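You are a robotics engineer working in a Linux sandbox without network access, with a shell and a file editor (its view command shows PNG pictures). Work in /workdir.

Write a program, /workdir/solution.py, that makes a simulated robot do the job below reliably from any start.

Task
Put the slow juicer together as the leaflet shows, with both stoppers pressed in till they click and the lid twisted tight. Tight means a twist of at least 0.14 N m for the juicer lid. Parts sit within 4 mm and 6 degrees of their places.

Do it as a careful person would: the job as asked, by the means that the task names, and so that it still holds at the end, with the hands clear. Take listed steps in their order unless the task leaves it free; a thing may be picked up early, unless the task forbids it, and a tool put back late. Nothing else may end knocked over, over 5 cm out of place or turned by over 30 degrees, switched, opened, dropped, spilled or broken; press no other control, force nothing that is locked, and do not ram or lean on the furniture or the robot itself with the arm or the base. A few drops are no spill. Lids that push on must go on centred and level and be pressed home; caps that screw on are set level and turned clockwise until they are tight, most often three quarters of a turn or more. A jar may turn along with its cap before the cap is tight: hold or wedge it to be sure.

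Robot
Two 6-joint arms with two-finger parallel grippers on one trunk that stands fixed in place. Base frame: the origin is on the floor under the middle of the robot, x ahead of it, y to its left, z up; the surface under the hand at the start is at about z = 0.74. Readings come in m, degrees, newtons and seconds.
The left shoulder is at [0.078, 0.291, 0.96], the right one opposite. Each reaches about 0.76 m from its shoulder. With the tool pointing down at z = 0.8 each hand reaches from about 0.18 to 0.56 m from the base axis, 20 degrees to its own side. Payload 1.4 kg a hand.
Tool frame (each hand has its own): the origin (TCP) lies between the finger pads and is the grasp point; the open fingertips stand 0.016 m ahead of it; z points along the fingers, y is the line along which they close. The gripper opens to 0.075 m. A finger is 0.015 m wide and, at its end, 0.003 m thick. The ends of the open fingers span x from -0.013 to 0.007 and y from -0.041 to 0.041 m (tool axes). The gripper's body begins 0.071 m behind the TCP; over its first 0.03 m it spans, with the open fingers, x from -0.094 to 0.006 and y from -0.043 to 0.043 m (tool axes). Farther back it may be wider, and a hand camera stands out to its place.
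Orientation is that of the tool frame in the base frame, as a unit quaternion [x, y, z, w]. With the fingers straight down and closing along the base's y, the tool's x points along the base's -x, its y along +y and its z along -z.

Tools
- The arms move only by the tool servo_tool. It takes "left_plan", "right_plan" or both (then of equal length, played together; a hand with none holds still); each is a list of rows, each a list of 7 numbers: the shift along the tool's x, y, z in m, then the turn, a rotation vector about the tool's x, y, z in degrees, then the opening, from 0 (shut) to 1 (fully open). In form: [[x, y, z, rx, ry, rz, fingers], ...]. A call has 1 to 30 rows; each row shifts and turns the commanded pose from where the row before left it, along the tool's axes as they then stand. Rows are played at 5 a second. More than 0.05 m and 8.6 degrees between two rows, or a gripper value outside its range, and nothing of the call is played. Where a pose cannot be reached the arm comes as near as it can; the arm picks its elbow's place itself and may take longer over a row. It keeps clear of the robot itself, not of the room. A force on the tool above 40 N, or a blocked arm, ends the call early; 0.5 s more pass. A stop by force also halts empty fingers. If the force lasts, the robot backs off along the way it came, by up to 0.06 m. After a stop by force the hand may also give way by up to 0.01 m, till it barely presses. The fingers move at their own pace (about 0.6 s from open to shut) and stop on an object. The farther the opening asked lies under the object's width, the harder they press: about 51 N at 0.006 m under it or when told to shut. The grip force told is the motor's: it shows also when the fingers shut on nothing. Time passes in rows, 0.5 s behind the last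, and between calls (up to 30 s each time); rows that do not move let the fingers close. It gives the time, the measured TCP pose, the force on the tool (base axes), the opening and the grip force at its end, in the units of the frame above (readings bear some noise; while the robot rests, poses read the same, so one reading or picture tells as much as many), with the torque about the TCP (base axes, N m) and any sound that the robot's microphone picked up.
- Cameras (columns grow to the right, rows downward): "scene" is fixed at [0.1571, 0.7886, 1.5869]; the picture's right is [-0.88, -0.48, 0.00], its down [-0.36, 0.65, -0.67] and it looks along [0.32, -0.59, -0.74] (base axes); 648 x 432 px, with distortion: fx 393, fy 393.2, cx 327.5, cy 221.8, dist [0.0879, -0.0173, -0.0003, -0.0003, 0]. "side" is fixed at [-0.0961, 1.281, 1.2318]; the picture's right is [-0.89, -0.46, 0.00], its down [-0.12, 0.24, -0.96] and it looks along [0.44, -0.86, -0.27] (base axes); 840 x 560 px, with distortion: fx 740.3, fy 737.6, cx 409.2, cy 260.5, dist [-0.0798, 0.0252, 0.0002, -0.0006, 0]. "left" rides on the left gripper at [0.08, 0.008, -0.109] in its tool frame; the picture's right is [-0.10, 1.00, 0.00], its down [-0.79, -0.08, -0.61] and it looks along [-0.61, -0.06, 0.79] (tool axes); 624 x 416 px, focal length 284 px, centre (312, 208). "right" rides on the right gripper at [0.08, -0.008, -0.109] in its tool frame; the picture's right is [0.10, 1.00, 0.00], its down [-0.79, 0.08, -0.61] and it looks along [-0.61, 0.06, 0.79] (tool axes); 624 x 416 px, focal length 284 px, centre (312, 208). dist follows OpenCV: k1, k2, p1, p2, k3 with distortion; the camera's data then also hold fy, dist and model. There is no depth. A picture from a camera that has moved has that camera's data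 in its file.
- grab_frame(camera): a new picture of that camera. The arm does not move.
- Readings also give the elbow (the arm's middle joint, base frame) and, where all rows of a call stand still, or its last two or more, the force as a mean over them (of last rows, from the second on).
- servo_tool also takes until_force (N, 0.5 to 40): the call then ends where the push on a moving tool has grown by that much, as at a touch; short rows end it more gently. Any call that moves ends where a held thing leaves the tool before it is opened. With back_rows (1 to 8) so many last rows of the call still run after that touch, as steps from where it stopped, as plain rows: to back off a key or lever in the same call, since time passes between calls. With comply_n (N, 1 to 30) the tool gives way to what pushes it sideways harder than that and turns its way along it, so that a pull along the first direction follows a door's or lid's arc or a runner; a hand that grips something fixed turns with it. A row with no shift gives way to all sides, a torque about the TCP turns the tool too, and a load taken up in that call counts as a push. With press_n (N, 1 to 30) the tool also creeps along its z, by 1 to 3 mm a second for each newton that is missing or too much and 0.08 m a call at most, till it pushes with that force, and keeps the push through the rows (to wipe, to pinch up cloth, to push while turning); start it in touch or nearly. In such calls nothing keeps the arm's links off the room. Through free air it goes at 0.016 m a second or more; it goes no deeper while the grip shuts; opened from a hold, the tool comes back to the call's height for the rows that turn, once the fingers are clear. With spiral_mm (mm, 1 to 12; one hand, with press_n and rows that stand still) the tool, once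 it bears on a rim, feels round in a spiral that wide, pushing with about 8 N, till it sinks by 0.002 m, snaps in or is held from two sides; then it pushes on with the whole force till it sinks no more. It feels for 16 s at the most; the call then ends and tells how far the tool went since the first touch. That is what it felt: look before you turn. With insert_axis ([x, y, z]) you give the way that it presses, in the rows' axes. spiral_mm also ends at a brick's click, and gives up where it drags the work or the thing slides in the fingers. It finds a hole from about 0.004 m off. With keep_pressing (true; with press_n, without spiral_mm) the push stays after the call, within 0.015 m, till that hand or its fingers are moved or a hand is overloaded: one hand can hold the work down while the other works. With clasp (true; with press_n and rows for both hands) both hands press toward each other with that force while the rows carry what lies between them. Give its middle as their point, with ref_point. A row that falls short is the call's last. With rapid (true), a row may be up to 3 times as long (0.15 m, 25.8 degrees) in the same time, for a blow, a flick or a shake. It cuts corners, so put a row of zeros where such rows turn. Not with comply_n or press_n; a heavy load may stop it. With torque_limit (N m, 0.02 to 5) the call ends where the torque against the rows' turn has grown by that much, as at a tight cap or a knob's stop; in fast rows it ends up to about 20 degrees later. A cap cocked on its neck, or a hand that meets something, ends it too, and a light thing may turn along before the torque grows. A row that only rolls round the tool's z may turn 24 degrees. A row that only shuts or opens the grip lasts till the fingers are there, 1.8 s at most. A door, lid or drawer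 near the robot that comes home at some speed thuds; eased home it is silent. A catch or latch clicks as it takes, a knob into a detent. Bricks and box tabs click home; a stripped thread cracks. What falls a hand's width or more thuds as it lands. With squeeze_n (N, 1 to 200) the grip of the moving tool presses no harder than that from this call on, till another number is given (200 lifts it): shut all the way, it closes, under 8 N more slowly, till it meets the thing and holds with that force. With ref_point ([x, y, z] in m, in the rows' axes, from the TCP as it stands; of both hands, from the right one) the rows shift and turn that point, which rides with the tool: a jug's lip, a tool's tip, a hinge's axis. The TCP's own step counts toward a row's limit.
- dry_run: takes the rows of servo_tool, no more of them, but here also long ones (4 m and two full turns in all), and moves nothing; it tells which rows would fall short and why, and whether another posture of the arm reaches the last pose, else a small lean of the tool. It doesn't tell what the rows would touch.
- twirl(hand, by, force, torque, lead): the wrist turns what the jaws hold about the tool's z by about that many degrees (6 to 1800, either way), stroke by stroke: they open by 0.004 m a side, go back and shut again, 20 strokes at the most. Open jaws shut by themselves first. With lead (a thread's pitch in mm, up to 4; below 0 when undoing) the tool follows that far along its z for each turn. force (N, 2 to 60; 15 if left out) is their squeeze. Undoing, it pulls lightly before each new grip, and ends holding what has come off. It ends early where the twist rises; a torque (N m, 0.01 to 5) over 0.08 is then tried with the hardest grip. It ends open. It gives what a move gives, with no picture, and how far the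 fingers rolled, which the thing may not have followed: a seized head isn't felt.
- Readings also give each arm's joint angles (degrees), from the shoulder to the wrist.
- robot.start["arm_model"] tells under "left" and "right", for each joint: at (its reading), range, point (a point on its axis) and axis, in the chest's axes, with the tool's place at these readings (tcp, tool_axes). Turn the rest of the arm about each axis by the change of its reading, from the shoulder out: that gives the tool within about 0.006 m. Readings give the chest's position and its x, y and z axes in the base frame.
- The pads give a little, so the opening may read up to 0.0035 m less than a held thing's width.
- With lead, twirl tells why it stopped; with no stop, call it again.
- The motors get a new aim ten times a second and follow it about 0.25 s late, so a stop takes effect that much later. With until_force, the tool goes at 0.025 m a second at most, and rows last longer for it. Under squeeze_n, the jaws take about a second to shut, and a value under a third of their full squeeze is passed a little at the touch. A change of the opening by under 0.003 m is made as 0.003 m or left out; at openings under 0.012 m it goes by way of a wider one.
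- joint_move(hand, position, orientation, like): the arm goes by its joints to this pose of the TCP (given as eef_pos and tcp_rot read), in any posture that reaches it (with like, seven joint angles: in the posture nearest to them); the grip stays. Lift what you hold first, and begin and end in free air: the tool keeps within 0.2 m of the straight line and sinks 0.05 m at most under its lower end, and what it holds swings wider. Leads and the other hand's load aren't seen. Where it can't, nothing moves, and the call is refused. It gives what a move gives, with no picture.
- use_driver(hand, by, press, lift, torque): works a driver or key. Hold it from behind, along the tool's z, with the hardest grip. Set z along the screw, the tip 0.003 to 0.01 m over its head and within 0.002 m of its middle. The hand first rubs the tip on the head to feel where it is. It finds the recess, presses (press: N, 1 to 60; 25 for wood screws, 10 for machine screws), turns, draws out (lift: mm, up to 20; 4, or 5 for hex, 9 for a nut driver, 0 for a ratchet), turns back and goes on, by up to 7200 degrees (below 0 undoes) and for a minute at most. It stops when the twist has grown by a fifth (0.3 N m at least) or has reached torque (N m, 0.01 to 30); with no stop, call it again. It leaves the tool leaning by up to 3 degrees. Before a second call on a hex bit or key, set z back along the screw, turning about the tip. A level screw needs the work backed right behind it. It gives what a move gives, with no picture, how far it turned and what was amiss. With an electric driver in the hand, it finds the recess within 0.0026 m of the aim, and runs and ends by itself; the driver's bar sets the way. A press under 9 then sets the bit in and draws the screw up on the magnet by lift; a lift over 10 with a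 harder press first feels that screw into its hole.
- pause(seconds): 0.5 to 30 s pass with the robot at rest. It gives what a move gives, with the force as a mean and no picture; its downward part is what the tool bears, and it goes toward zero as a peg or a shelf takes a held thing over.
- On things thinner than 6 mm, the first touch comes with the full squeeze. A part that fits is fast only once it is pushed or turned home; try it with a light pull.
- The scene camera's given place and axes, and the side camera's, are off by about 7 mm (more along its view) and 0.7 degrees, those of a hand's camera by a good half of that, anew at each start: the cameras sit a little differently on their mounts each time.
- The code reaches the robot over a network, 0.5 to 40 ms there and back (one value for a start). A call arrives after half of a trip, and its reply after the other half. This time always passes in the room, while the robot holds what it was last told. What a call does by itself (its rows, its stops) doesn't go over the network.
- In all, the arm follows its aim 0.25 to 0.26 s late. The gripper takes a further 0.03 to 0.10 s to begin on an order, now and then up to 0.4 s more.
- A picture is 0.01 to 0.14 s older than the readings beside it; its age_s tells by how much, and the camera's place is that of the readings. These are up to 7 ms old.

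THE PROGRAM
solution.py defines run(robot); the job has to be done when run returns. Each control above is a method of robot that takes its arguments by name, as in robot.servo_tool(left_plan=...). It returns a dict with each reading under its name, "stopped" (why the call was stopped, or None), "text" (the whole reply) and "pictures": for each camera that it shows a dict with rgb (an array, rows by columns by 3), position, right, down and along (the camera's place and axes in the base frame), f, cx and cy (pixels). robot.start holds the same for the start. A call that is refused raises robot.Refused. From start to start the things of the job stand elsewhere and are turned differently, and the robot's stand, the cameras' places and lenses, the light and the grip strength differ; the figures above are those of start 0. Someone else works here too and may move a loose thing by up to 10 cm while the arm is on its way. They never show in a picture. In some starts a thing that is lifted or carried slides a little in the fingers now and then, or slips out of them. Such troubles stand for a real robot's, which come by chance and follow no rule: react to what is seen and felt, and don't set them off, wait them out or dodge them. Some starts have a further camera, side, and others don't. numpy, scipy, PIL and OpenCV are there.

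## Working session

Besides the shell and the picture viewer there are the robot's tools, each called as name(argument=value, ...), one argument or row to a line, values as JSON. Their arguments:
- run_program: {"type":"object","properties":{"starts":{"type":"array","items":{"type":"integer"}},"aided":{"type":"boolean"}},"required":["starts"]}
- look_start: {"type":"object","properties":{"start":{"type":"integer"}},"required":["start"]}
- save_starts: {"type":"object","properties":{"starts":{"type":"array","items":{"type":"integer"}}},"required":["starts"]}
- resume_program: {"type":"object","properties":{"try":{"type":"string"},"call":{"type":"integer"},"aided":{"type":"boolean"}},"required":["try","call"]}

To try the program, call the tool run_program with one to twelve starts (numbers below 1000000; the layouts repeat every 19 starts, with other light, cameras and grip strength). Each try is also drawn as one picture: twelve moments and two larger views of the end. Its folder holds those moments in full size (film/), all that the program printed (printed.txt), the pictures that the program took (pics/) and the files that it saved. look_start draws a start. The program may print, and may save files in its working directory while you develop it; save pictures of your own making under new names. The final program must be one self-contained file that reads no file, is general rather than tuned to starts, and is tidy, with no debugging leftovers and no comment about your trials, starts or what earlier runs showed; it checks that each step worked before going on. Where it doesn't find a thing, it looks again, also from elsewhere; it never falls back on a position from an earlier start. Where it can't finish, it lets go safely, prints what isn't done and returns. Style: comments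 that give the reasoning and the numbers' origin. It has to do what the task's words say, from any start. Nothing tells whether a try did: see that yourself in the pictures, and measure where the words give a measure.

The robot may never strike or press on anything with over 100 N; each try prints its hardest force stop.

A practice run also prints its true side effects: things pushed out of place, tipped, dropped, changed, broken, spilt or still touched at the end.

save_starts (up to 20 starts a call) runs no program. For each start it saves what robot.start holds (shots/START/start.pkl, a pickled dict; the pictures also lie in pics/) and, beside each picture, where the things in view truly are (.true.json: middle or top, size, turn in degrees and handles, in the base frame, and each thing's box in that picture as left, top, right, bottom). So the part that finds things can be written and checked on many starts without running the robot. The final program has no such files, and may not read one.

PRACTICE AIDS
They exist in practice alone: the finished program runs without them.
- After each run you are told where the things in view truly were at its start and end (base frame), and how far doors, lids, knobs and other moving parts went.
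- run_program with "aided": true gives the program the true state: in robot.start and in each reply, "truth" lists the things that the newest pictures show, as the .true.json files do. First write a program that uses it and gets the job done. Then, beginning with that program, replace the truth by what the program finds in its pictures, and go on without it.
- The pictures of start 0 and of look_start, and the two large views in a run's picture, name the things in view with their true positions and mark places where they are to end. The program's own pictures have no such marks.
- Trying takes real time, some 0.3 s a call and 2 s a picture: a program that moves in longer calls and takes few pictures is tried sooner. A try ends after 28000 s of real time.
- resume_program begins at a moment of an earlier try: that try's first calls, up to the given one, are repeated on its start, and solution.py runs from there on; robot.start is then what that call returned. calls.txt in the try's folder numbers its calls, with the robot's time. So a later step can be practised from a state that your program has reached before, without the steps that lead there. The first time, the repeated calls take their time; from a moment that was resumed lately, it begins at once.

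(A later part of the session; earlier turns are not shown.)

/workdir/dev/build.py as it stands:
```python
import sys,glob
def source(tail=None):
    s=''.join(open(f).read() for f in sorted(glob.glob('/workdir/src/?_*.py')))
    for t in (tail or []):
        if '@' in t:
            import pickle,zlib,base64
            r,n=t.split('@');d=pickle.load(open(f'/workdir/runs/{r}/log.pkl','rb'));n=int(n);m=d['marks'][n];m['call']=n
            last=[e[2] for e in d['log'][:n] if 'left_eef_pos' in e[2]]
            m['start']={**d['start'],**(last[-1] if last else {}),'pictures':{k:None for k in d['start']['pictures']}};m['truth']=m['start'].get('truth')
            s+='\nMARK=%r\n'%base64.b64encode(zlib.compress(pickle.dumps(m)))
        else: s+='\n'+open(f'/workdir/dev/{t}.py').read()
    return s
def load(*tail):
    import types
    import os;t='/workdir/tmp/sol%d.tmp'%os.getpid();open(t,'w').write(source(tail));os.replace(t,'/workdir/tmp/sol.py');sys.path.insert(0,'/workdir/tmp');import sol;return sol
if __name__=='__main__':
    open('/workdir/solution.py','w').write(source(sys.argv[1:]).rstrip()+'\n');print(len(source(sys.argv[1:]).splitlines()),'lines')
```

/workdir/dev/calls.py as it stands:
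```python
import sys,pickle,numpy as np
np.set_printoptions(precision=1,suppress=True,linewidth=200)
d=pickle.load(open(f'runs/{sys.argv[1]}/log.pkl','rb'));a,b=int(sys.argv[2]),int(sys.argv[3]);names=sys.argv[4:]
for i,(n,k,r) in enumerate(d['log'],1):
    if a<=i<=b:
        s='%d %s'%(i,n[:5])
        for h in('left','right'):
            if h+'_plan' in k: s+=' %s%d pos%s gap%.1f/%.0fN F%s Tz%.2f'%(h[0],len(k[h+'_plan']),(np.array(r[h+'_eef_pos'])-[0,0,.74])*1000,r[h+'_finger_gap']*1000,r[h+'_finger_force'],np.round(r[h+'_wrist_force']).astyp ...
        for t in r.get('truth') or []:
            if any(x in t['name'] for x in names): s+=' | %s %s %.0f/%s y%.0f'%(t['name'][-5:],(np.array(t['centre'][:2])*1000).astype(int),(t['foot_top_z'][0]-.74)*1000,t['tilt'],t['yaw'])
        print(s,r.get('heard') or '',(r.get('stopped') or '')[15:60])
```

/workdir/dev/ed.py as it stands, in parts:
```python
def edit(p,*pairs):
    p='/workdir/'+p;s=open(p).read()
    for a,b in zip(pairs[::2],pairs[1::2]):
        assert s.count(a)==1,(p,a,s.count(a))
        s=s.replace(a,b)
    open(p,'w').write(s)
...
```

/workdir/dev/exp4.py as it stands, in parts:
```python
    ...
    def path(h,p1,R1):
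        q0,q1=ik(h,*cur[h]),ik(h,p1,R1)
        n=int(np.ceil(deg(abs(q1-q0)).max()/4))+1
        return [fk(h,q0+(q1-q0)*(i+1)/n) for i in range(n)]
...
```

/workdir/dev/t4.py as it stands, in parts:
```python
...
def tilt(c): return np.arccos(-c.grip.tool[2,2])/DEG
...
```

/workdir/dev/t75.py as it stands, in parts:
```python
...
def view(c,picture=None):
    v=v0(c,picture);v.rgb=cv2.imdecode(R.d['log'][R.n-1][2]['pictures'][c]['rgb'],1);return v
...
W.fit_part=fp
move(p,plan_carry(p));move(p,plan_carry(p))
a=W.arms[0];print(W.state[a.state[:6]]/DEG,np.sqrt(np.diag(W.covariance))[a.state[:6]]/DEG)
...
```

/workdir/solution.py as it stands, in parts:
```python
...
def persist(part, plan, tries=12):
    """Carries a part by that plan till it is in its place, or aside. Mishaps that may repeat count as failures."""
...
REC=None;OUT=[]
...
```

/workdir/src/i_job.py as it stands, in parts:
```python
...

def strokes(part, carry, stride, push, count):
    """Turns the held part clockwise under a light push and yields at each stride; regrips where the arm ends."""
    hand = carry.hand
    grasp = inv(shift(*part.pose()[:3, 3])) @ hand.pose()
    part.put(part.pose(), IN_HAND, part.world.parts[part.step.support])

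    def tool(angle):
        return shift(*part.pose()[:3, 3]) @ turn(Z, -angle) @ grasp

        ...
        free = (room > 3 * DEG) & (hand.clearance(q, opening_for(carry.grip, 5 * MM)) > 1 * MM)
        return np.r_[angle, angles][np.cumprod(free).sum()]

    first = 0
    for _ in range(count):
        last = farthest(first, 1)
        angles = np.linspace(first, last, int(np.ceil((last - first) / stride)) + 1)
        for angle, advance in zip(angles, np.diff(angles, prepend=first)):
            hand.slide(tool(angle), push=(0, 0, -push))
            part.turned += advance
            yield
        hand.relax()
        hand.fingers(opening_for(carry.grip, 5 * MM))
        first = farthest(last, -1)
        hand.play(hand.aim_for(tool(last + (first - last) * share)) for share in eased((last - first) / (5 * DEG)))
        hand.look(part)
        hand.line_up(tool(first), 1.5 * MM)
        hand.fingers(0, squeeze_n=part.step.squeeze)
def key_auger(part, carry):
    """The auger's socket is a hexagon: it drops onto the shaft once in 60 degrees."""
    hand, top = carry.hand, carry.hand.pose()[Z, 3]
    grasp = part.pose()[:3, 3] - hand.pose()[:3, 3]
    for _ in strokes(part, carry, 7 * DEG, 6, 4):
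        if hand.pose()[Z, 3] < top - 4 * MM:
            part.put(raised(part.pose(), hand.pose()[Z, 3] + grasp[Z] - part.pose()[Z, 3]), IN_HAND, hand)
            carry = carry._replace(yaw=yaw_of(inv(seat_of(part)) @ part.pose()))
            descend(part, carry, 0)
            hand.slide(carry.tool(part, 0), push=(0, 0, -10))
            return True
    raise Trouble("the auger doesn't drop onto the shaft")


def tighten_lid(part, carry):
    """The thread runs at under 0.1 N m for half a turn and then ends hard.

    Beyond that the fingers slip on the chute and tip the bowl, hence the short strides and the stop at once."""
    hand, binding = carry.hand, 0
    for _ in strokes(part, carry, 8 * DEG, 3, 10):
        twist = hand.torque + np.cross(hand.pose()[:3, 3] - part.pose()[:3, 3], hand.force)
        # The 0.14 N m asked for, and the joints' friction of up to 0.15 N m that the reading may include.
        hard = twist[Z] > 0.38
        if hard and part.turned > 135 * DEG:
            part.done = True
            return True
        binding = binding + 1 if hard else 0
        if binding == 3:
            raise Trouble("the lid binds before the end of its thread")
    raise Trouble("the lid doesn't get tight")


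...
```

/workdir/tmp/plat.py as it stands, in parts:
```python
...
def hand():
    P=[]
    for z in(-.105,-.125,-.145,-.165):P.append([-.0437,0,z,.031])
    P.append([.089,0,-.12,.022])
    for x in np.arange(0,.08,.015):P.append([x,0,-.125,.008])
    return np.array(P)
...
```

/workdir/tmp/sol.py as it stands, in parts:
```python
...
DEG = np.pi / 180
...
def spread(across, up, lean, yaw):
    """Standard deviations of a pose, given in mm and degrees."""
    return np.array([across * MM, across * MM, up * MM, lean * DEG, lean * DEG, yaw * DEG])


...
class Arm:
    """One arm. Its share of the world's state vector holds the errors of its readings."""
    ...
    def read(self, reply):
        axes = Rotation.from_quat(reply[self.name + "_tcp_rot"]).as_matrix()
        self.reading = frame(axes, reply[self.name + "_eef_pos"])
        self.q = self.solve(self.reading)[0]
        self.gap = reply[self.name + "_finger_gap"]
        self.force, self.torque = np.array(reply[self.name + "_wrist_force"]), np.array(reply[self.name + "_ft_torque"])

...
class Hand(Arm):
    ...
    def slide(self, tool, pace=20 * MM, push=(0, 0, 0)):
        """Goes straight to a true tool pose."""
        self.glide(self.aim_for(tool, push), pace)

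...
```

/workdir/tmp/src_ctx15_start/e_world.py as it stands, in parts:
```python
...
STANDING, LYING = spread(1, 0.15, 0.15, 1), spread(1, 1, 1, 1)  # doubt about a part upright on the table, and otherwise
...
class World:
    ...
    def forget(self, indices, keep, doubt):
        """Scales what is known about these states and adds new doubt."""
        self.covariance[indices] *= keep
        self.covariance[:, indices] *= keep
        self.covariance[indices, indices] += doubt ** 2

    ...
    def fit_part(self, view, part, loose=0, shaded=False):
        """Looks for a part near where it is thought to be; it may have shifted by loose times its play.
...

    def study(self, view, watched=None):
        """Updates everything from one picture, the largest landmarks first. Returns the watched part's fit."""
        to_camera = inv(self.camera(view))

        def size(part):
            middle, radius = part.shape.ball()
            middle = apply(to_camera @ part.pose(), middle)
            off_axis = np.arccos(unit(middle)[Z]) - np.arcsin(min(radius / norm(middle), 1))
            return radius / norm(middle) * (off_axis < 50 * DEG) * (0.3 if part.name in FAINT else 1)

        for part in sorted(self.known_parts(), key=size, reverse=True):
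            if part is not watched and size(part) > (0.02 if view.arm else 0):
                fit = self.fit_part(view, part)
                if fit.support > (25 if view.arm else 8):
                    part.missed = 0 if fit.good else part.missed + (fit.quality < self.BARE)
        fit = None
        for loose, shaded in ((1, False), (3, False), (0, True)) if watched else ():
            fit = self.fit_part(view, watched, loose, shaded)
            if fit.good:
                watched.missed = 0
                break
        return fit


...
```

```bash
cd /workdir && python3 - <<'E'
import sys;sys.path.insert(0,'dev')
from ed import edit
edit('src/e_world.py',
'''    def study(self, view, watched=None):''',
'''    def fit_base(self, view):
        """Now and then a stretched arm lies a centimetre beside its readings, and nothing fits in its picture.

        The base is bold enough to be found all the same, and so puts the arm right. It may have been nudged, too."""
        fit = self.fit_part(view, self.base)
        if view.arm and fit.support > 100 and fit.quality < (self.GOOD + self.BARE) / 2:
            covariance = self.covariance.copy()
            self.forget(view.arm.state[Arm.LOCAL], 1, spread(4, 4, 0.7, 0.7))
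            self.forget(self.base.state, 1, STANDING)
            fit = self.fit_part(view, self.base)
            if not fit.good:
                self.covariance = covariance
        return fit

    def study(self, view, watched=None):''',
'''                fit = self.fit_part(view, part)
                if fit.support > (25''',
'''                fit = self.fit_base(view) if part is self.base else self.fit_part(view, part)
                if fit.support > (25''')
E
sed -i 's/^move(p,plan_carry(p));move(p,plan_carry(p))/try: move(p,plan_carry(p));move(p,plan_carry(p))\nexcept AssertionError as e: print(e)\nprint(offset_of(p)*1000,p.done)/' dev/t75.py; OMP_NUM_THREADS=1 timeout 500 python3 dev/t75.py | cut -c1-90; cat tmp/o1.txt
```

```text
204 left base 0 q0.52 n64 True jar 3 [-8.6 -3.2  5.1 -0.5 -0.1  0.2] [1.1 0.9 1.1 0.2 0.2 
212 left base 0 q0.43 n42 True jar 1 [ 3.9 -0.   5.8  0.4  3.5 -0.2] [0.8 0.6 0.8 0.2 0.2 
215 left base 0 q0.46 n31 True jar 1 [ 3.1  0.1  5.3  0.9  2.6 -0.2] [0.8 0.6 0.8 0.2 0.2 
219 left base 0 q0.49 n37 True jar 1 [-3.3 -4.8 -5.4  1.7 -4.   2.3] [0.9 0.7 0.8 0.2 0.2 
221 left base 0 q0.13 n252 False jar 5 [ 0.2  1.1 -0.7  0.7 -0.5  0.6] [0.8 0.9 0.8 0.2 0.
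221 left base 0 q0.47 n253 True jar 2 [ 3.8  1.9  2.6 -0.2 -0.2  0.3] [4.4 4.6 4.3 0.7 0.7
226 left base 0 q0.46 n262 True jar 2 [-0.3  1.   0.3 -0.2  0.2  0.2] [0.7 0.8 0.7 0.2 0.2
(230, 'grab_frame', 'servo_tool')
[-0.1 -0.4 -0.9] False
[-0.4  1.   0.1  3.3 -2.2 -1.9] [0.3 0.2 0.2 0.1 0.  0.3]
068_start203 51 fail 5 rescued 0 []
068_start205 47 fail 13 rescued 0 []
068_start207 53 fail 4 rescued 0 []
068_start208 40 fail 0 rescued 0 []
068_start209 52 fail 4 rescued 0 []
068_start210 94 fail 22 rescued 15 ['221l 0.12>0.47 [-3 -3 -3] q[17 57 50]', '236l 0.20>0.50 [-6 -4 -4] q[20 53 39]', '238l 0.13>0.45 [-7 -7 -3] q[10 54 40]']
067_start201 52 fail 2 rescued 0 []
067_start202 45 fail 7 rescued 0 []
067_start204 60 fail 2 rescued 0 []
067_start206 51 fail 0 rescued 0 []
Traceback (most recent call last):
  File "/workdir/dev/t78.py", line 7, in <module>
    d=pickle.load(open(f,'rb'));W=World(replay.Fake(d['start']));m=None;N=0;out=[]
                  ~~~~^^^^^^^^
FileNotFoundError: [Errno 2] No such file or directory: 'runs/055*/log.pkl'Traceback (most recent call last):
  File "/workdir/dev/t75.py", line 33, in <module>
    grid(ims,2,'tmp/a.png')
    ~~~~^^^^^^^^^^^^^^^^^^^
  File "/workdir/dev/view.py", line 3, in grid
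    h=max(i.shape[0] for i in ims);w=max(i.shape[1] for i in ims)
ValueError: max() iterable argument is empty
```

```bash
cd /workdir && python3 dev/build.py aid rec trace
```

```text
2464 lines
```

run_program(
  starts=[210,211,212,213,214,215],
  aided=true,
)

```text
start 210: the program ran to its end; ended at 836 s after 661 calls; force stops 0; side effects: none; picture: runs/069_start210/film.png
truly, at the start (base frame, m): juicer base middle [0.55, 0.101, 0.818], turned 5.0 degrees; juice cup middle [0.422, -0.285, 0.783], turned -109.0 degrees; pulp cup middle [0.383, 0.235, 0.783], turned 15.0 degrees; cup sieve middle [0.35, 0.155, 0.752], turned -90.0 degrees; juicer bowl middle [0.602, 0.351, 0.769], turned -140.0 degrees; shaft seal middle [0.329, -0.094, 0.744], turned -48.0 degrees; wiper cage middle [0.406, 0.432, 0.773], turned -82.0 degrees; juicing screen middle [0.414, 0.619, 0.779], turned 107.0 degrees; auger middle [0.42, -0.039, 0.784], turned -65.0 degrees; hopper middle [0.631, -0.296, 0.762], turned 136.0 degrees; pusher middle [0.418, -0.127, 0.788], turned -78.0 degrees; spout stopper middle [0.351, 0.094, 0.75], turned -50.0 degrees; spout stopper middle [0.336, -0.148, 0.75], turned 129.0 degrees; juicer lid middle [0.622, -0.065, 0.792], turned -91.0 degrees
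truly, at the end (base frame, m): juicer base middle [0.513, 0.101, 0.818], turned 3.0 degrees; juice cup middle [0.611, 0.105, 0.795], turned -91.0 degrees; pulp cup middle [0.417, 0.096, 0.795], turned 8.0 degrees; cup sieve middle [0.613, 0.106, 0.836], turned -109.0 degrees; juicer bowl middle [0.512, 0.102, 0.894], turned 2.0 degrees; wiper cage middle [0.512, 0.102, 0.902], turned -178.0 degrees; juicing screen middle [0.512, 0.102, 0.908], turned 29.0 degrees; auger middle [0.513, 0.102, 0.921], turned -50.0 degrees; hopper middle [0.512, 0.102, 1.027], turned -176.0 degrees; pusher middle [0.513, 0.101, 1.019], turned -56.0 degrees; spout stopper middle [0.432, 0.099, 0.896], turned -19.0 degrees; spout stopper middle [0.592, 0.104, 0.896], turned -170.0 degrees; juicer lid middle [0.512, 0.102, 0.967], turned 90.0 degrees
sie? pulsto? <pulled 129 [506.8 101.5]> pulcup juicup sie? sie bow? bow sea cag scr aug pulsto x juisto lid hop pus
all seated | calls 661 real 1041 cpu 143

start 211: the program ran to its end; ended at 687 s after 544 calls; force stops 0; side effects: none; picture: runs/069_start211/film.png
truly, at the start (base frame, m): juicer base middle [0.427, -0.013, 0.818], turned 178.0 degrees; juice cup middle [0.338, -0.319, 0.783], turned -7.0 degrees; pulp cup middle [0.233, 0.068, 0.783], turned -161.0 degrees; cup sieve middle [0.394, -0.155, 0.752], turned 126.0 degrees; juicer bowl middle [0.57, 0.186, 0.769], turned 164.0 degrees; shaft seal middle [0.232, -0.115, 0.744], turned 64.0 degrees; wiper cage middle [0.371, 0.178, 0.773], turned -109.0 degrees; juicing screen middle [0.257, 0.319, 0.779], turned 79.0 degrees; auger middle [0.222, -0.224, 0.784], turned -154.0 degrees; hopper middle [0.415, -0.494, 0.762], turned 29.0 degrees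; pusher middle [0.529, -0.512, 0.788], turned 108.0 degrees; spout stopper middle [0.289, -0.456, 0.75], turned 8.0 degrees; spout stopper middle [0.24, -0.374, 0.75], turned 159.0 degrees; juicer lid middle [0.456, -0.285, 0.792], turned -169.0 degrees
truly, at the end (base frame, m): juicer base middle [0.427, -0.013, 0.818], turned 178.0 degrees; juice cup middle [0.33, -0.008, 0.795], turned 12.0 degrees; pulp cup middle [0.526, -0.017, 0.795], turned 169.0 degrees; cup sieve middle [0.329, -0.008, 0.836], turned 134.0 degrees; juicer bowl middle [0.426, -0.013, 0.894], turned 177.0 degrees; wiper cage middle [0.426, -0.012, 0.902], turned 178.0 degrees; juicing screen middle [0.426, -0.012, 0.908], turned 75.0 degrees; auger middle [0.427, -0.012, 0.921], turned -129.0 degrees; hopper middle [0.426, -0.012, 1.027], turned 93.0 degrees; pusher middle [0.427, -0.012, 1.019], turned 165.0 degrees; spout stopper middle [0.346, -0.008, 0.896], turned 76.0 degrees; spout stopper middle [0.506, -0.017, 0.896], turned -104.0 degrees; juicer lid middle [0.426, -0.013, 0.967], turned 48.0 degrees
pulcup juicup sie bow (cag-) sea? sea cag scr x aug pulsto juisto lid hop pus
all seated | calls 544 real 958 cpu 112

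start 212: the program ran to its end; ended at 847 s after 617 calls; force stops 0; side effects: none; picture: runs/069_start212/film.png
truly, at the start (base frame, m): juicer base middle [0.591, 0.053, 0.818], turned 81.0 degrees; juice cup middle [0.537, -0.389, 0.783], turned 9.0 degrees; pulp cup middle [0.364, 0.409, 0.783], turned 143.0 degrees; cup sieve middle [0.365, 0.072, 0.752], turned 155.0 degrees; juicer bowl middle [0.635, 0.39, 0.769], turned 83.0 degrees; shaft seal middle [0.396, 0.172, 0.744], turned 93.0 degrees; wiper cage middle [0.472, 0.267, 0.773], turned 1.0 degrees; juicing screen middle [0.488, 0.419, 0.779], turned -59.0 degrees; auger middle [0.411, -0.051, 0.784], turned -10.0 degrees; hopper middle [0.674, -0.428, 0.762], turned 18.0 degrees; pusher middle [0.482, -0.238, 0.788], turned -87.0 degrees; spout stopper middle [0.457, 0.132, 0.75], turned 123.0 degrees; spout stopper middle [0.37, -0.132, 0.75], turned 34.0 degrees; juicer lid middle [0.655, -0.26, 0.792], turned 88.0 degrees
truly, at the end (base frame, m): juicer base middle [0.569, 0.056, 0.818], turned 91.0 degrees; juice cup middle [0.568, 0.154, 0.795], turned 31.0 degrees; pulp cup middle [0.571, -0.042, 0.795], turned 115.0 degrees; cup sieve middle [0.569, 0.153, 0.836], turned 137.0 degrees; juicer bowl middle [0.57, 0.056, 0.894], turned 91.0 degrees; wiper cage middle [0.57, 0.056, 0.902], turned -89.0 degrees; juicing screen middle [0.57, 0.055, 0.908], turned -100.0 degrees; auger middle [0.57, 0.057, 0.923], turned -25.0 degrees; hopper middle [0.569, 0.057, 1.027], turned 64.0 degrees; pusher middle [0.569, 0.057, 1.019], turned -66.0 degrees; spout stopper middle [0.571, -0.024, 0.896], turned 133.0 degrees; spout stopper middle [0.568, 0.136, 0.896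], turned 27.0 degrees; juicer lid middle [0.57, 0.056, 0.967], turned -81.0 degrees
<pulled 68 [560.1 57.1]> pulcup? pulcup juicup? juicup sie (lid-) bow sea cag scr aug pulsto juisto lid x hop pus
all seated | calls 617 real 1132 cpu 170

start 213: the program ran to its end; ended at 651 s after 509 calls; force stops 0; side effects: none; picture: runs/069_start213/film.png
truly, at the start (base frame, m): juicer base middle [0.497, 0.002, 0.818], turned -98.0 degrees; juice cup middle [0.268, -0.164, 0.783], turned -89.0 degrees; pulp cup middle [0.318, 0.107, 0.783], turned 165.0 degrees; cup sieve middle [0.341, -0.293, 0.752], turned -97.0 degrees; juicer bowl middle [0.554, 0.313, 0.769], turned -12.0 degrees; shaft seal middle [0.315, -0.086, 0.744], turned 168.0 degrees; wiper cage middle [0.353, 0.253, 0.773], turned -81.0 degrees; juicing screen middle [0.342, 0.417, 0.779], turned 113.0 degrees; auger middle [0.495, -0.375, 0.784], turned -95.0 degrees; hopper middle [0.27, -0.387, 0.762], turned -87.0 degrees; pusher middle [0.289, -0.016, 0.788], turned 177.0 degrees; spout stopper middle [0.371, -0.071, 0.75], turned 48.0 degrees; spout stopper middle [0.367, -0.119, 0.75], turned -19.0 degrees; juicer lid middle [0.512, -0.252, 0.792], turned 100.0 degrees
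truly, at the end (base frame, m): juicer base middle [0.497, 0.002, 0.818], turned -98.0 degrees; juice cup middle [0.484, -0.095, 0.795], turned 2.0 degrees; pulp cup middle [0.511, 0.098, 0.795], turned 137.0 degrees; cup sieve middle [0.484, -0.095, 0.836], turned -45.0 degrees; juicer bowl middle [0.497, 0.001, 0.894], turned -99.0 degrees; wiper cage middle [0.497, 0.001, 0.902], turned -99.0 degrees; juicing screen middle [0.497, 0.001, 0.908], turned 62.0 degrees; auger middle [0.497, 0.002, 0.921], turned -92.0 degrees; hopper middle [0.497, 0.001, 1.027], turned 13.0 degrees; pusher middle [0.497, 0.001, 1.019], turned 148.0 degrees; spout stopper middle [0.509, 0.08, 0.896], turned 21.0 degrees; spout stopper middle [0.485, -0.078, 0.896], turned 11.0 degrees; juicer lid middle [0.497, 0.001, 0.967], turned -49.0 degrees
pulcup [69 the juice cup isn't where it was] (jui+) juicup sie bow sea cag scr aug pulsto juisto lid hop pus
all seated | calls 509 real 850 cpu 106

start 214: the program ran to its end; ended at 749 s after 587 calls; force stops 0; side effects: none; picture: runs/069_start214/film.png
truly, at the start (base frame, m): juicer base middle [0.49, 0.11, 0.818], turned 1.0 degrees; juice cup middle [0.311, -0.396, 0.783], turned 150.0 degrees; pulp cup middle [0.204, 0.214, 0.783], turned -94.0 degrees; cup sieve middle [0.27, 0.073, 0.752], turned -157.0 degrees; juicer bowl middle [0.554, 0.325, 0.769], turned 171.0 degrees; shaft seal middle [0.2, -0.026, 0.744], turned 122.0 degrees; wiper cage middle [0.304, 0.252, 0.773], turned -89.0 degrees; juicing screen middle [0.243, 0.396, 0.779], turned -152.0 degrees; auger middle [0.274, -0.27, 0.784], turned 81.0 degrees; hopper middle [0.512, -0.36, 0.762], turned -1.0 degrees; pusher middle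 [0.53, -0.256, 0.788], turned 153.0 degrees; spout stopper middle [0.314, 0.161, 0.75], turned -65.0 degrees; spout stopper middle [0.401, 0.002, 0.75], turned 139.0 degrees; juicer lid middle [0.453, -0.114, 0.792], turned -4.0 degrees
truly, at the end (base frame, m): juicer base middle [0.49, 0.11, 0.818], turned 1.0 degrees; juice cup middle [0.589, 0.111, 0.795], turned 174.0 degrees; pulp cup middle [0.392, 0.109, 0.795], turned 136.0 degrees; cup sieve middle [0.59, 0.11, 0.836], turned -95.0 degrees; juicer bowl middle [0.489, 0.11, 0.894], turned -1.0 degrees; wiper cage middle [0.489, 0.11, 0.902], turned 179.0 degrees; juicing screen middle [0.489, 0.11, 0.908], turned 130.0 degrees; auger middle [0.49, 0.11, 0.921], turned 124.0 degrees; hopper middle [0.489, 0.111, 1.027], turned 48.0 degrees; pusher middle [0.489, 0.11, 1.019], turned -157.0 degrees; spout stopper middle [0.569, 0.109, 0.896], turned -16.0 degrees; spout stopper middle [0.409, 0.111, 0.896], turned 168.0 degrees; juicer lid middle [0.489, 0.11, 0.967], turned -154.0 degrees
pulcup juicup (bow-) sie bow? bow sea? sea cag scr aug pulsto juisto lid hop pus? pus
all seated | calls 587 real 934 cpu 134

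start 215: the program ran to its end; ended at 700 s after 545 calls; force stops 0; side effects: none; picture: runs/069_start215/film.png
truly, at the start (base frame, m): juicer base middle [0.576, 0.033, 0.818], turned -91.0 degrees; juice cup middle [0.443, -0.534, 0.783], turned -170.0 degrees; pulp cup middle [0.36, 0.111, 0.783], turned -91.0 degrees; cup sieve middle [0.315, -0.059, 0.752], turned -167.0 degrees; juicer bowl middle [0.642, 0.364, 0.769], turned 32.0 degrees; shaft seal middle [0.324, 0.234, 0.744], turned 161.0 degrees; wiper cage middle [0.421, 0.222, 0.773], turned -91.0 degrees; juicing screen middle [0.385, 0.356, 0.779], turned -26.0 degrees; auger middle [0.43, -0.047, 0.784], turned -174.0 degrees; hopper middle [0.658, -0.494, 0.762], turned -163.0 degrees; pusher middle [0.348, -0.333, 0.788], turned -80.0 degrees; spout stopper middle [0.394, 0.045, 0.75], turned 42.0 degrees; spout stopper middle [0.407, -0.367, 0.75], turned -1.0 degrees; juicer lid middle [0.563, -0.188, 0.792], turned -93.0 degrees
truly, at the end (base frame, m): juicer base middle [0.551, 0.036, 0.818], turned -80.0 degrees; juice cup middle [0.568, -0.06, 0.795], turned -70.0 degrees; pulp cup middle [0.535, 0.132, 0.795], turned -111.0 degrees; cup sieve middle [0.569, -0.059, 0.836], turned -148.0 degrees; juicer bowl middle [0.551, 0.037, 0.894], turned -81.0 degrees; wiper cage middle [0.551, 0.037, 0.902], turned -82.0 degrees; juicing screen middle [0.552, 0.037, 0.908], turned -56.0 degrees; auger middle [0.551, 0.036, 0.921], turned 166.0 degrees; hopper middle [0.551, 0.037, 1.027], turned -121.0 degrees; pusher middle [0.551, 0.037, 1.019], turned -42.0 degrees; spout stopper middle [0.539, 0.117, 0.896], turned 21.0 degrees; spout stopper middle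 [0.563, -0.042, 0.896], turned 9.0 degrees; juicer lid middle [0.551, 0.037, 0.967], turned 39.0 degrees
<pulled 65 [554.3 39.1]> pulcup juicup sie bow sea cag scr x aug pulsto juisto lid hop pus
OFF stopper[-2.   2.2  0. ] t0 y0 | calls 545 real 904 cpu 103
```

```bash
cd /workdir && for r in 069_start212 067_start201 067_start202 067_start204; do grep -B2 "moved [0-9]* seal True" runs/$r/trace.txt | cut -c1-120;  grep -B6 "moved [0-9]* auger True" runs/$r/trace.txt | cut -c1-120; done
```

```text
  finished 289 True  off[ -5.2   3.3 -10.2] lean2 err[ -5   3 -12] foot129 tilt2 F [-3. -0. 23.] T [ 1.1 -1.5  0.3]
    seen 293 q0.46 n51 j-1 L1  off[-0.1 -0.3  0.2] lean1 err[ 0  0 -2] foot129 tilt3
  moved 293 seal True
    held 387 q0.66 n15 j-1 L1  off[-0.2 -0.3 15. ] lean1 err[ 0 -1 -1] foot153 tilt0 gap17.1
  descend 387 True aside [0. 0.] F [-0.  0.  2.]
    held 396 q0.63 n13 j-1 L1  off[ 0.  -1.   0.4] lean1 err[ 1 -2 -2] foot138 tilt0 gap17.1
  descend 396 True aside [0 0] F [ 0. -0.  0.]
  finished 397 True  off[-1.2 -0.5 -3.6] lean1 err[-1 -1 -4] foot137 tilt1 F [-0.  1.  7.] T [0.6 0.  0.5]
    seen 401 q0.53 n37 j-1 L1  off[-0.2  0.1 -0.6] lean0 err[ 0  0 -1] foot137 tilt0
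  moved 401 auger True
  finished 195 True  off[-5.2  2.8 -8.8] lean2 err[ -5   3 -10] foot129 tilt0 F [-0.  0. 26.] T [ 0.  -0.7 -0.3]
    seen 199 q0.50 n50 j-1 L1  off[-0.4 -0.  -0.6] lean1 err[ 0  0 -1] foot129 tilt0
  moved 199 seal True
    held 333 q0.75 n11 j-1 L1  off[-0.7  0.8 13.2] lean1 err[ 0  1 -1] foot151 tilt1 gap17.2
  descend 333 True aside [0. 0.] F [-1.  0. -0.]
    held 337 q0.71 n11 j-1 L1  off[ 0.4 -0.3 -0.7] lean1 err[ 0 -1 -1] foot137 tilt1 gap17.2
  descend 337 True aside [0 0] F [-3.  1.  0.]
  finished 338 True  off[-0.6  1.2 -2.7] lean1 err[-1  1 -3] foot136 tilt1 F [-0.  1.  8.] T [ 0.  -0.2  0.5]
    seen 342 q0.69 n39 j-1 L1  off[-0.1  0.3 -0.7] lean0 err[ 0  1 -1] foot137 tilt0
  moved 342 auger True
  finished 197 True  off[-6.5  1.6 -8.8] lean2 err[ -6   2 -10] foot129 tilt0 F [-2.  1. 23.] T [-0.7 -1.6 -0.6]
    seen 201 q0.42 n56 j-1 L1  off[-0.2 -0.1 -0.2] lean2 err[ 0  0 -1] foot129 tilt0
  moved 201 seal True
    held 294 q0.54 n14 j-1 L1  off[ 0.2 -0.  15. ] lean1 err[ 1  0 -1] foot153 tilt0 gap17.2
  descend 294 True aside [0. 0.] F [-0.  1.  2.]
    held 303 q0.51 n12 j-1 L1  off[ 0.9 -1.3  0.4] lean1 err[ 1 -1 -1] foot137 tilt1 gap17.2
  descend 303 True aside [0 0] F [ 2. -1. -0.]
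  finished 304 True  off[-0.3  0.1 -2.4] lean1 err[ 1  0 -3] foot136 tilt1 F [0. 0. 4.] T [-0.4 -1.5 -0.2]
    seen 308 q0.58 n39 j-1 L1  off[-0.1  0.  -0.3] lean0 err[ 0  0 -1] foot137 tilt0
  moved 308 auger True
  finished 253 True  off[-6.3  2.4 -7.9] lean2 err[-6  1 -9] foot129 tilt0 F [-1.  0. 24.] T [ 0.1 -1.1  0.4]
    seen 257 q0.58 n55 j-1 L1  off[-0.2  0.1 -0.4] lean1 err[ 0 -1 -1] foot129 tilt0
  moved 257 seal True
    held 350 q0.66 n8 j-1 L1  off[-0.2  0.  15.2] lean0 err[-1  0 -1] foot153 tilt0 gap17.2
  descend 350 True aside [0. 0.] F [-3.  1.  2.]
    held 359 q0.55 n10 j-1 L1  off[-0.  -0.7 -0.6] lean0 err[-1 -1 -1] foot137 tilt1 gap17.2
  descend 359 True aside [0 0] F [-1. -0.  1.]
  finished 360 True  off[-1.   1.  -2.4] lean1 err[-1  1 -3] foot136 tilt1 F [ 0. -1.  4.] T [-1.5 -1.4  0.1]
    seen 364 q0.59 n42 j-1 L1  off[-0.1  0.3 -0.8] lean0 err[ 0  1 -1] foot137 tilt0
  moved 364 auger True
```

```bash
cd /workdir && for r in 069_start212 067_start202; do python3 - $r <<'E'
import sys,pickle
d=pickle.load(open(f'runs/{sys.argv[1]}/log.pkl','rb'));last=None;out=[]
for i,(n,k,r) in enumerate(d['log'],1):
    for t in r.get('truth') or []:
        if t['name']=='auger' and i>305:
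            z=round(t['centre'][2]*1000)
            if z!=last and z<926 and z>900: out.append((i,z))
            last=z
print(out)
E
grep "^==\|finished" runs/$r/trace.txt | tail -9 | cut -c1-40 | tr '\n' '|'; echo; done
```

```text
[(394, 925), (395, 923), (397, 921), (493, 922), (517, 923)]
  finished 397 True  off[-1.2 -0.5 -3.6]|== 401 pulp stopper right tilt40 cost1.3|  finished 430 True  off[-3.8  5.8 -5.2]|== 433 juice stopper left tilt40 cost1.3|  finished 463 True  off[-3.9 -6.9 -5. ]|== 466 lid right tilt70 cost4.5 |  finished 539 True  off[8.7 0.2 5.7] le|== 542 hopper right tilt55 cost3.8 |== 579 pusher left tilt60 cost1.8 |
[(306, 921), (408, 922)]
== 308 pulp stopper left tilt40 cost1.4 |  finished 338 True  off[-3.  -5.1 -4.4]|== 341 juice stopper right tilt50 cost1.|  finished 368 True  off[-3.6  5.9 -2. ]|== 371 lid left tilt65 cost3.8 |  finished 432 True  off[0.5 1.  2.6] le|== 435 hopper right tilt35 cost5.6 via [|== 464 hopper left tilt45 cost2.5 |== 494 pusher left tilt60 cost1.8 |
```

```bash
cd /workdir && python3 dev/calls.py 069_start212 486 540 bowl auger | grep -v grab | sed 's/servo //; s/ \+/ /g' | cut -c1-140; cat > dev/t79.py <<'E'
import glob,pickle,collections
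C=collections.defaultdict(list)
for f in sorted(glob.glob('runs/*/log.pkl')):
    try: d=pickle.load(open(f,'rb'));L=d['log']
    except Exception as e: continue
    T={}
    for e in L:
        if len(e)==3:
            for t in e[2].get('truth') or []: T[t['name']]=t
    if 'auger' in T and 'juicer lid' in T and .96<T['juicer lid']['centre'][2]<.969: C[round(T['auger']['centre'][2]*1000)].append(f[5:17])
print({k:(len(v) if k<923 else v) for k,v in C.items()})
E
timeout 500 python3 dev/t79.py
```

```text
486 r3 pos[550.1 61.4 309.4] gap42.1/28N F[ 1 2 -1] Tz0.02 | bowl [569 55] 125/0 y91 | auger [569 56] 137/0 y-21 
488 r3 pos[551.2 60.5 308.4] gap42.1/27N F[0 0 0] Tz-0.02 | bowl [569 55] 125/0 y91 | auger [569 56] 137/0 y-21 
489 r3 pos[551. 60.5 302.6] gap42.1/27N F[3 2 1] Tz0.01 | bowl [569 55] 125/0 y91 | auger [569 56] 137/0 y-21 
490 r3 pos[550.8 60.8 297.9] gap42.1/28N F[0 0 0] Tz0.03 | bowl [569 55] 125/0 y91 | auger [569 56] 137/0 y-21 
491 r3 pos[552.2 61.5 296.7] gap42.1/28N F[0 1 1] Tz0.01 | bowl [569 55] 125/0 y91 | auger [569 56] 137/0 y-21 
492 r3 pos[553.5 62.1 296. ] gap42.1/28N F[0 0 4] Tz-0.06 | bowl [570 55] 125/0 y91 | auger [569 56] 137/0 y-21 
493 r18 pos[552.7 61.3 290.2] gap42.1/28N F[0 0 0] Tz-0.01 | bowl [569 56] 124/1 y92 | auger [570 57] 137/1 y-22 
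495 r3 pos[552.1 61.9 288.6] gap42.1/28N F[-2 -2 -1] Tz-0.02 | bowl [569 56] 124/1 y92 | auger [570 57] 137/1 y-22 
496 r4 pos[551.9 63.9 288.5] gap42.1/27N F[-1 -2 0] Tz0.04 | bowl [569 56] 124/1 y91 | auger [570 57] 137/1 y-22 
497 r4 pos[550.4 65.1 287.4] gap42.0/27N F[-1 -1 0] Tz0.05 | bowl [569 57] 124/1 y91 | auger [570 57] 137/1 y-22 
498 r4 pos[550. 65.7 285.8] gap42.0/28N F[-2 -2 1] Tz0.03 | bowl [570 57] 125/1 y90 | auger [570 57] 137/1 y-22 
499 r4 pos[550.3 67.1 285. ] gap42.0/28N F[0 0 0] Tz-0.04 | bowl [570 57] 125/1 y90 | auger [570 57] 137/1 y-22 
500 r4 pos[549.2 69.1 283.7] gap42.0/28N F[2 3 3] Tz0.07 | bowl [570 57] 125/1 y90 | auger [570 57] 137/1 y-22 
501 r4 pos[550. 70.5 282.1] gap42.0/27N F[3 6 3] Tz0.08 | bowl [570 57] 124/1 y90 | auger [570 57] 137/1 y-22 
502 r4 pos[550.1 72.1 279.6] gap42.0/28N F[-4 -7 -4] Tz0.00 | bowl [569 56] 125/1 y90 | auger [570 57] 137/1 y-22 
503 r3 pos[552.9 73.7 282.7] gap42.0/28N F[-2 -5 -4] Tz-0.02 | bowl [569 57] 125/1 y91 | auger [570 57] 137/1 y-22 
504 r1 pos[552.8 73.5 284.3] gap51.9/0N F[1 0 0] Tz-0.01 | bowl [569 57] 125/0 y91 | auger [570 57] 137/1 y-22 
505 r25 pos[566.5 57.8 283.8] gap52.1/0N F[-4 -2 -2] Tz-0.03 | bowl [569 57] 125/0 y91 | auger [570 57] 137/1 y-22 
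507 r3 pos[573. 58.6 287.9] gap51.9/0N F[-3 -1 0] Tz0.01 | bowl [569 57] 125/0 y91 | auger [570 57] 137/1 y-22 
508 r3 pos[573.7 58.8 286.5] gap51.9/0N F[-1 -1 0] Tz0.00 | bowl [569 57] 125/0 y91 | auger [570 57] 137/1 y-22 
509 r3 pos[573.2 57.9 282.5] gap51.9/0N F[3 2 0] Tz-0.02 | bowl [569 57] 125/0 y91 | auger [570 57] 137/1 y-22 
510 r1 pos[574.4 57. 282.7] gap42.1/29N F[5 2 2] Tz-0.01 | bowl [569 56] 125/0 y91 | auger [570 57] 137/1 y-22 
511 r3 pos[574.5 56.8 281.2] gap42.1/29N F[-1 0 -1] Tz0.00 | bowl [569 55] 125/0 y91 | auger [570 57] 137/1 y-22 
512 r4 pos[567.6 55.2 278.4] gap42.1/29N F[4 1 3] Tz0.06 | bowl [570 56] 125/1 y90 | auger [570 56] 137/1 y-22 
513 r4 pos[563.7 55.5 277.5] gap42.1/28N F[2 0 2] Tz0.04 | bowl [570 56] 124/1 y90 | auger [570 57] 137/1 y-22 
514 r4 pos[561.2 56.2 279.3] gap42.1/29N F[2 1 2] Tz0.08 | bowl [570 56] 124/1 y90 | auger [570 57] 137/1 y-22 
515 r4 pos[560. 56.9 280.6] gap42.1/29N F[3 1 1] Tz0.10 | bowl [570 56] 124/2 y90 | auger [570 57] 137/1 y-22 
516 r4 pos[558.5 57.9 280.8] gap42.1/29N F[-1 -1 4] Tz0.07 | bowl [570 56] 124/2 y90 | auger [570 57] 137/1 y-22 
517 r4 pos[557.2 59.2 281.3] gap42.1/29N F[-1 -1 5] Tz0.03 | bowl [570 56] 124/2 y91 | auger [570 57] 137/1 y-22 
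518 r4 pos[556.7 59.7 281.8] gap42.1/29N F[-1 -1 4] Tz0.11 | bowl [570 56] 123/2 y91 | auger [570 57] 138/2 y-22 
519 r4 pos[556.1 60.8 281.1] gap42.1/28N F[-7 -5 1] Tz0.03 | bowl [571 56] 123/2 y91 | auger [570 57] 138/2 y-23 
520 r4 pos[555. 62.2 281.4] gap42.1/29N F[-2 -2 1] Tz0.06 | bowl [571 56] 123/2 y91 | auger [570 57] 138/2 y-23 
521 r4 pos[554. 64. 280.1] gap42.1/29N F[-6 -4 0] Tz0.10 | bowl [571 56] 123/2 y91 | auger [570 57] 138/2 y-23 
522 r4 pos[553.6 65.4 279.4] gap42.1/29N F[-1 0 2] Tz0.04 | bowl [571 56] 123/2 y91 | auger [570 57] 138/2 y-23 
523 r4 pos[553.4 67. 278. ] gap42.1/29N F[-4 -4 -1] Tz0.06 | bowl [571 56] 123/2 y91 | auger [570 57] 138/2 y-23 
524 r4 pos[553.5 69. 275.9] gap42.1/29N F[-5 -4 0] Tz0.08 | bowl [571 56] 123/2 y91 | auger [570 57] 138/2 y-24 
525 r4 pos[553.6 71. 274.3] gap42.1/28N F[-6 -4 0] Tz0.01 | bowl [571 56] 123/3 y91 | auger [571 57] 138/2 y-24 
526 r3 pos[553.5 71.3 274. ] gap42.1/29N F[-6 -6 -1] Tz0.00 | bowl [571 56] 123/3 y91 | auger [571 57] 138/2 y-24 
527 r1 pos[553.8 71.3 272.8] gap52.1/0N F[1 3 2] Tz-0.01 | bowl [570 56] 125/0 y91 | auger [571 57] 138/2 y-24 
528 r23 pos[573.3 59. 288.4] gap52.1/0N F[-3 0 -1] Tz0.00 | bowl [569 55] 125/0 y92 | auger [571 57] 138/2 y-25 
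530 r3 pos[571.3 56.5 281.8] gap52.1/0N F[4 2 0] Tz-0.01 | bowl [569 55] 125/0 y92 | auger [571 57] 138/2 y-25 
531 r3 pos[569.6 56.3 282.1] gap52.1/0N F[1 0 0] Tz-0.04 | bowl [569 55] 125/0 y92 | auger [571 57] 138/2 y-25 
532 r1 pos[568.6 55.8 282.1] gap42.1/30N F[3 1 2] Tz-0.09 | bowl [570 55] 125/0 y92 | auger [571 57] 138/2 y-25 
533 r3 pos[568.8 56.1 281.2] gap42.1/29N F[-6 -2 0] Tz0.01 | bowl [570 55] 125/0 y92 | auger [571 57] 138/2 y-25 
534 r4 pos[563.8 56.1 280.5] gap42.1/29N F[3 1 2] Tz0.12 | bowl [570 55] 125/1 y91 | auger [571 57] 138/2 y-25 
535 r4 pos[561.3 56.3 281.9] gap42.1/29N F[4 2 2] Tz0.18 | bowl [570 56] 125/1 y90 | auger [571 57] 138/2 y-25 
536 r4 pos[559.1 58.1 282.3] gap42.1/29N F[1 0 3] Tz0.23 | bowl [570 56] 125/1 y90 | auger [571 57] 138/2 y-25 
537 r4 pos[558.5 59.4 283.6] gap42.1/29N F[1 0 3] Tz0.29 | bowl [570 56] 124/1 y90 | auger [571 57] 138/2 y-25 
538 r4 pos[556.4 60.7 285.7] gap41.7/27N F[ 2 -1 3] Tz0.35 | bowl [570 57] 123/2 y90 | auger [571 57] 138/2 y-25 
539 r4 pos[555.1 63.5 286.2] gap41.4/30N F[ 0 -2 3] Tz0.74 | bowl [570 57] 123/2 y90 | auger [571 57] 138/3 y-25 
540 r3 pos[554.2 64.4 287.2] gap41.4/30N F[-2 -4 -2] Tz0.22 | bowl [570 57] 123/2 y90 | auger [571 57] 138/2 y-25 
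{922: 7, 924: ['016_start7/l'], 767: 1, 921: 22, 923: ['069_start212']}
```

```bash
cd /workdir && cat > dev/lidx.py <<'E'
_strokes=strokes
def strokes(part,carry,stride,push,count): return _strokes(part,carry,stride,PUSH,count)
def resumed(W):
    n0=REC.n
    try: persist(W.parts['lid'],plan_carry)
    finally:
        T=lambda r,n:next((t for t in r.get('truth') or [] if t['name']==n),None)
        L=[e[2] for e in REC.log[n0:] if e[0]=='servo_tool' and T(e[2],'juicer bowl') and T(e[2],'auger')]
        print('bowl tilt',''.join(str(T(r,'juicer bowl')['tilt']) for r in L));a=T(L[-1],'auger');print(a['centre'],a['tilt'])
        print('Tz',[round(max(r['left_ft_torque'][2],r['right_ft_torque'][2])*100) for r in L[-36:]])
def verdict(): return ''
E
python3 dev/build.py aid rec trace 069_start212@466 lidx; echo "PUSH=8" >> solution.py
```

```text
2478 lines
```

resume_program(
  try="069_start212",
  call=466,
  aided=true,
)

```text
start 212: the program ran to its end; ended at 769 s after 89 calls; force stops 0; side effects: none; picture: runs/070_start212/film.png
truly, at the start (base frame, m): juicer base middle [0.591, 0.053, 0.818], turned 81.0 degrees; juice cup middle [0.537, -0.389, 0.783], turned 9.0 degrees; pulp cup middle [0.364, 0.409, 0.783], turned 143.0 degrees; cup sieve middle [0.365, 0.072, 0.752], turned 155.0 degrees; juicer bowl middle [0.635, 0.39, 0.769], turned 83.0 degrees; shaft seal middle [0.396, 0.172, 0.744], turned 93.0 degrees; wiper cage middle [0.472, 0.267, 0.773], turned 1.0 degrees; juicing screen middle [0.488, 0.419, 0.779], turned -59.0 degrees; auger middle [0.411, -0.051, 0.784], turned -10.0 degrees; hopper middle [0.674, -0.428, 0.762], turned 18.0 degrees; pusher middle [0.482, -0.238, 0.788], turned -87.0 degrees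; spout stopper middle [0.457, 0.132, 0.75], turned 123.0 degrees; spout stopper middle [0.37, -0.132, 0.75], turned 34.0 degrees; juicer lid middle [0.655, -0.26, 0.792], turned 88.0 degrees
truly, at the end (base frame, m): juicer base middle [0.569, 0.056, 0.818], turned 91.0 degrees; juice cup middle [0.568, 0.154, 0.795], turned 31.0 degrees; pulp cup middle [0.571, -0.042, 0.795], turned 115.0 degrees; cup sieve middle [0.569, 0.153, 0.836], turned 137.0 degrees; juicer bowl middle [0.569, 0.057, 0.894], turned 90.0 degrees; shaft seal middle [0.569, 0.056, 0.874], turned 91.0 degrees; wiper cage middle [0.57, 0.058, 0.902], turned -91.0 degrees; juicing screen middle [0.57, 0.058, 0.908], turned -102.0 degrees; auger middle [0.57, 0.057, 0.922], turned -22.0 degrees; hopper middle [0.674, -0.428, 0.762], turned 18.0 degrees; pusher middle [0.482, -0.238, 0.788], turned -87.0 degrees; spout stopper middle [0.57, -0.023, 0.896], turned 132.0 degrees; spout stopper middle [0.569, 0.137, 0.896], turned 26.0 degrees; juicer lid middle [0.569, 0.057, 0.967], turned -81.0 degrees
bowl tilt 000000000000000000000000000000000000000000000000001000011100000000110000
[0.57, 0.057, 0.922] 1
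Tz [2, 1, -1, -1, -3, 1, 1, 5, 11, 2, 10, 8, 9, 7, 7, 8, 9, 4, 4, 7, 10, 5, -1, -1, 0, -2, 0, 0, -5, 15, 19, 34, 75, 8, -1, 3]
x x lid
 | calls 555 real 234 cpu 7
```

```bash
cd /workdir && cat > dev/t80.py <<'E'
import glob,pickle,re,sys
T=lambda r,n:next((t for t in r.get('truth') or [] if t['name']==n),None)
for f in sorted(glob.glob('runs/%s/log.pkl'%sys.argv[1])):
    tr=open(f.replace('log.pkl','trace.txt')).read()
    a=re.findall(r'== (\d+) lid (\w)\w+ tilt(\d+)',tr);b=re.findall(r'moved (\d+) lid True',tr)
    if not b: continue
    d=pickle.load(open(f,'rb'));L=[e[2] for e in d['log'][int(a[-1][0]):int(b[0])] if e[0]=='servo_tool' and T(e[2],'juicer bowl') and T(e[2],'auger')]
    if L: print(f[5:17],a[-1],''.join(str(T(r,'juicer bowl')['tilt']) for r in L)[8:],T(L[-1],'auger')['centre'][2],T(L[-1],'auger')['tilt'])
E
timeout 500 python3 dev/t80.py '06[2-9]*'
```

```text
062_start195 ('427', 'l', '45') 0000000000000000000000000000000000000000000 0.921 0
062_start196 ('448', 'l', '65') 00000000000000000000000000000000000000 0.921 0
062_start197 ('374', 'l', '65') 00000000000000000000000000000000000000000000 0.921 0
062_start198 ('415', 'l', '50') 0000000000000000000000000000000000000000000000 0.921 0
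062_start200 ('548', 'l', '50') 000000000000000000100000000000000000000000 0.922 1
063_start199 ('458', 'r', '55') 0000000000000000000000000011100111000000000000000000 0.921 1
067_start201 ('406', 'l', '60') 0000000000000000000010000000000000000000000000 0.922 1
067_start202 ('371', 'l', '65') 00000000000000000100000000000000000000000000 0.922 0
067_start204 ('425', 'l', '65') 000000000000000000000010000000000000000000000000 0.922 0
067_start206 ('395', 'l', '55') 000000000000000000000000000000000000000000 0.921 0
068_start203 ('464', 'r', '65') 0000000000000000000000000000000000000000000000100 0.921 0
068_start205 ('472', 'l', '50') 0000000000110001100000000000000000000001000000 0.921 1
068_start207 ('454', 'r', '45') 000000000000000000000000000000000000000000 0.921 0
068_start208 ('391', 'l', '55') 0000000000000000000000000000000000000000000000 0.921 0
068_start209 ('365', 'l', '65') 00000000000000000000000000000000000000000 0.921 0
068_start210 ('702', 'l', '50') 0000000000000000000000000000000000000000000 0.921 0
069_start210 ('529', 'l', '50') 0000000000000000000000000000000000000000000 0.921 0
069_start211 ('416', 'r', '50') 000000000000000001000000000000000000001100 0.921 1
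069_start212 ('466', 'r', '70') 0000000011111111110000000111222222222233000000111122200 0.923 2
069_start213 ('374', 'r', '55') 000000000000000000000000000000000000000000000000 0.921 0
069_start214 ('429', 'l', '45') 0000000000000000000000000000000000000000000 0.921 0
069_start215 ('394', 'l', '60') 000000000000000000000000000000000000000000000000000000000000 0.921 0
```

```bash
cd /workdir && python3 - <<'E'
import sys;sys.path.insert(0,'dev')
from ed import edit
edit('src/i_job.py',
'def strokes(part, carry, stride, push, count):','def strokes(part, carry, stride, count):',
'            hand.slide(tool(angle), push=(0, 0, -push))\n','            hand.slide(tool(angle), push=(0, 0, -6))  # enough to keep the loose bowl from rocking\n',
'strokes(part, carry, 7 * DEG, 6, 4)','strokes(part, carry, 7 * DEG, 4)',
'strokes(part, carry, 8 * DEG, 3, 10)','strokes(part, carry, 8 * DEG, 10)')
E
python3 dev/build.py aid rec trace
```

```text
2464 lines
```

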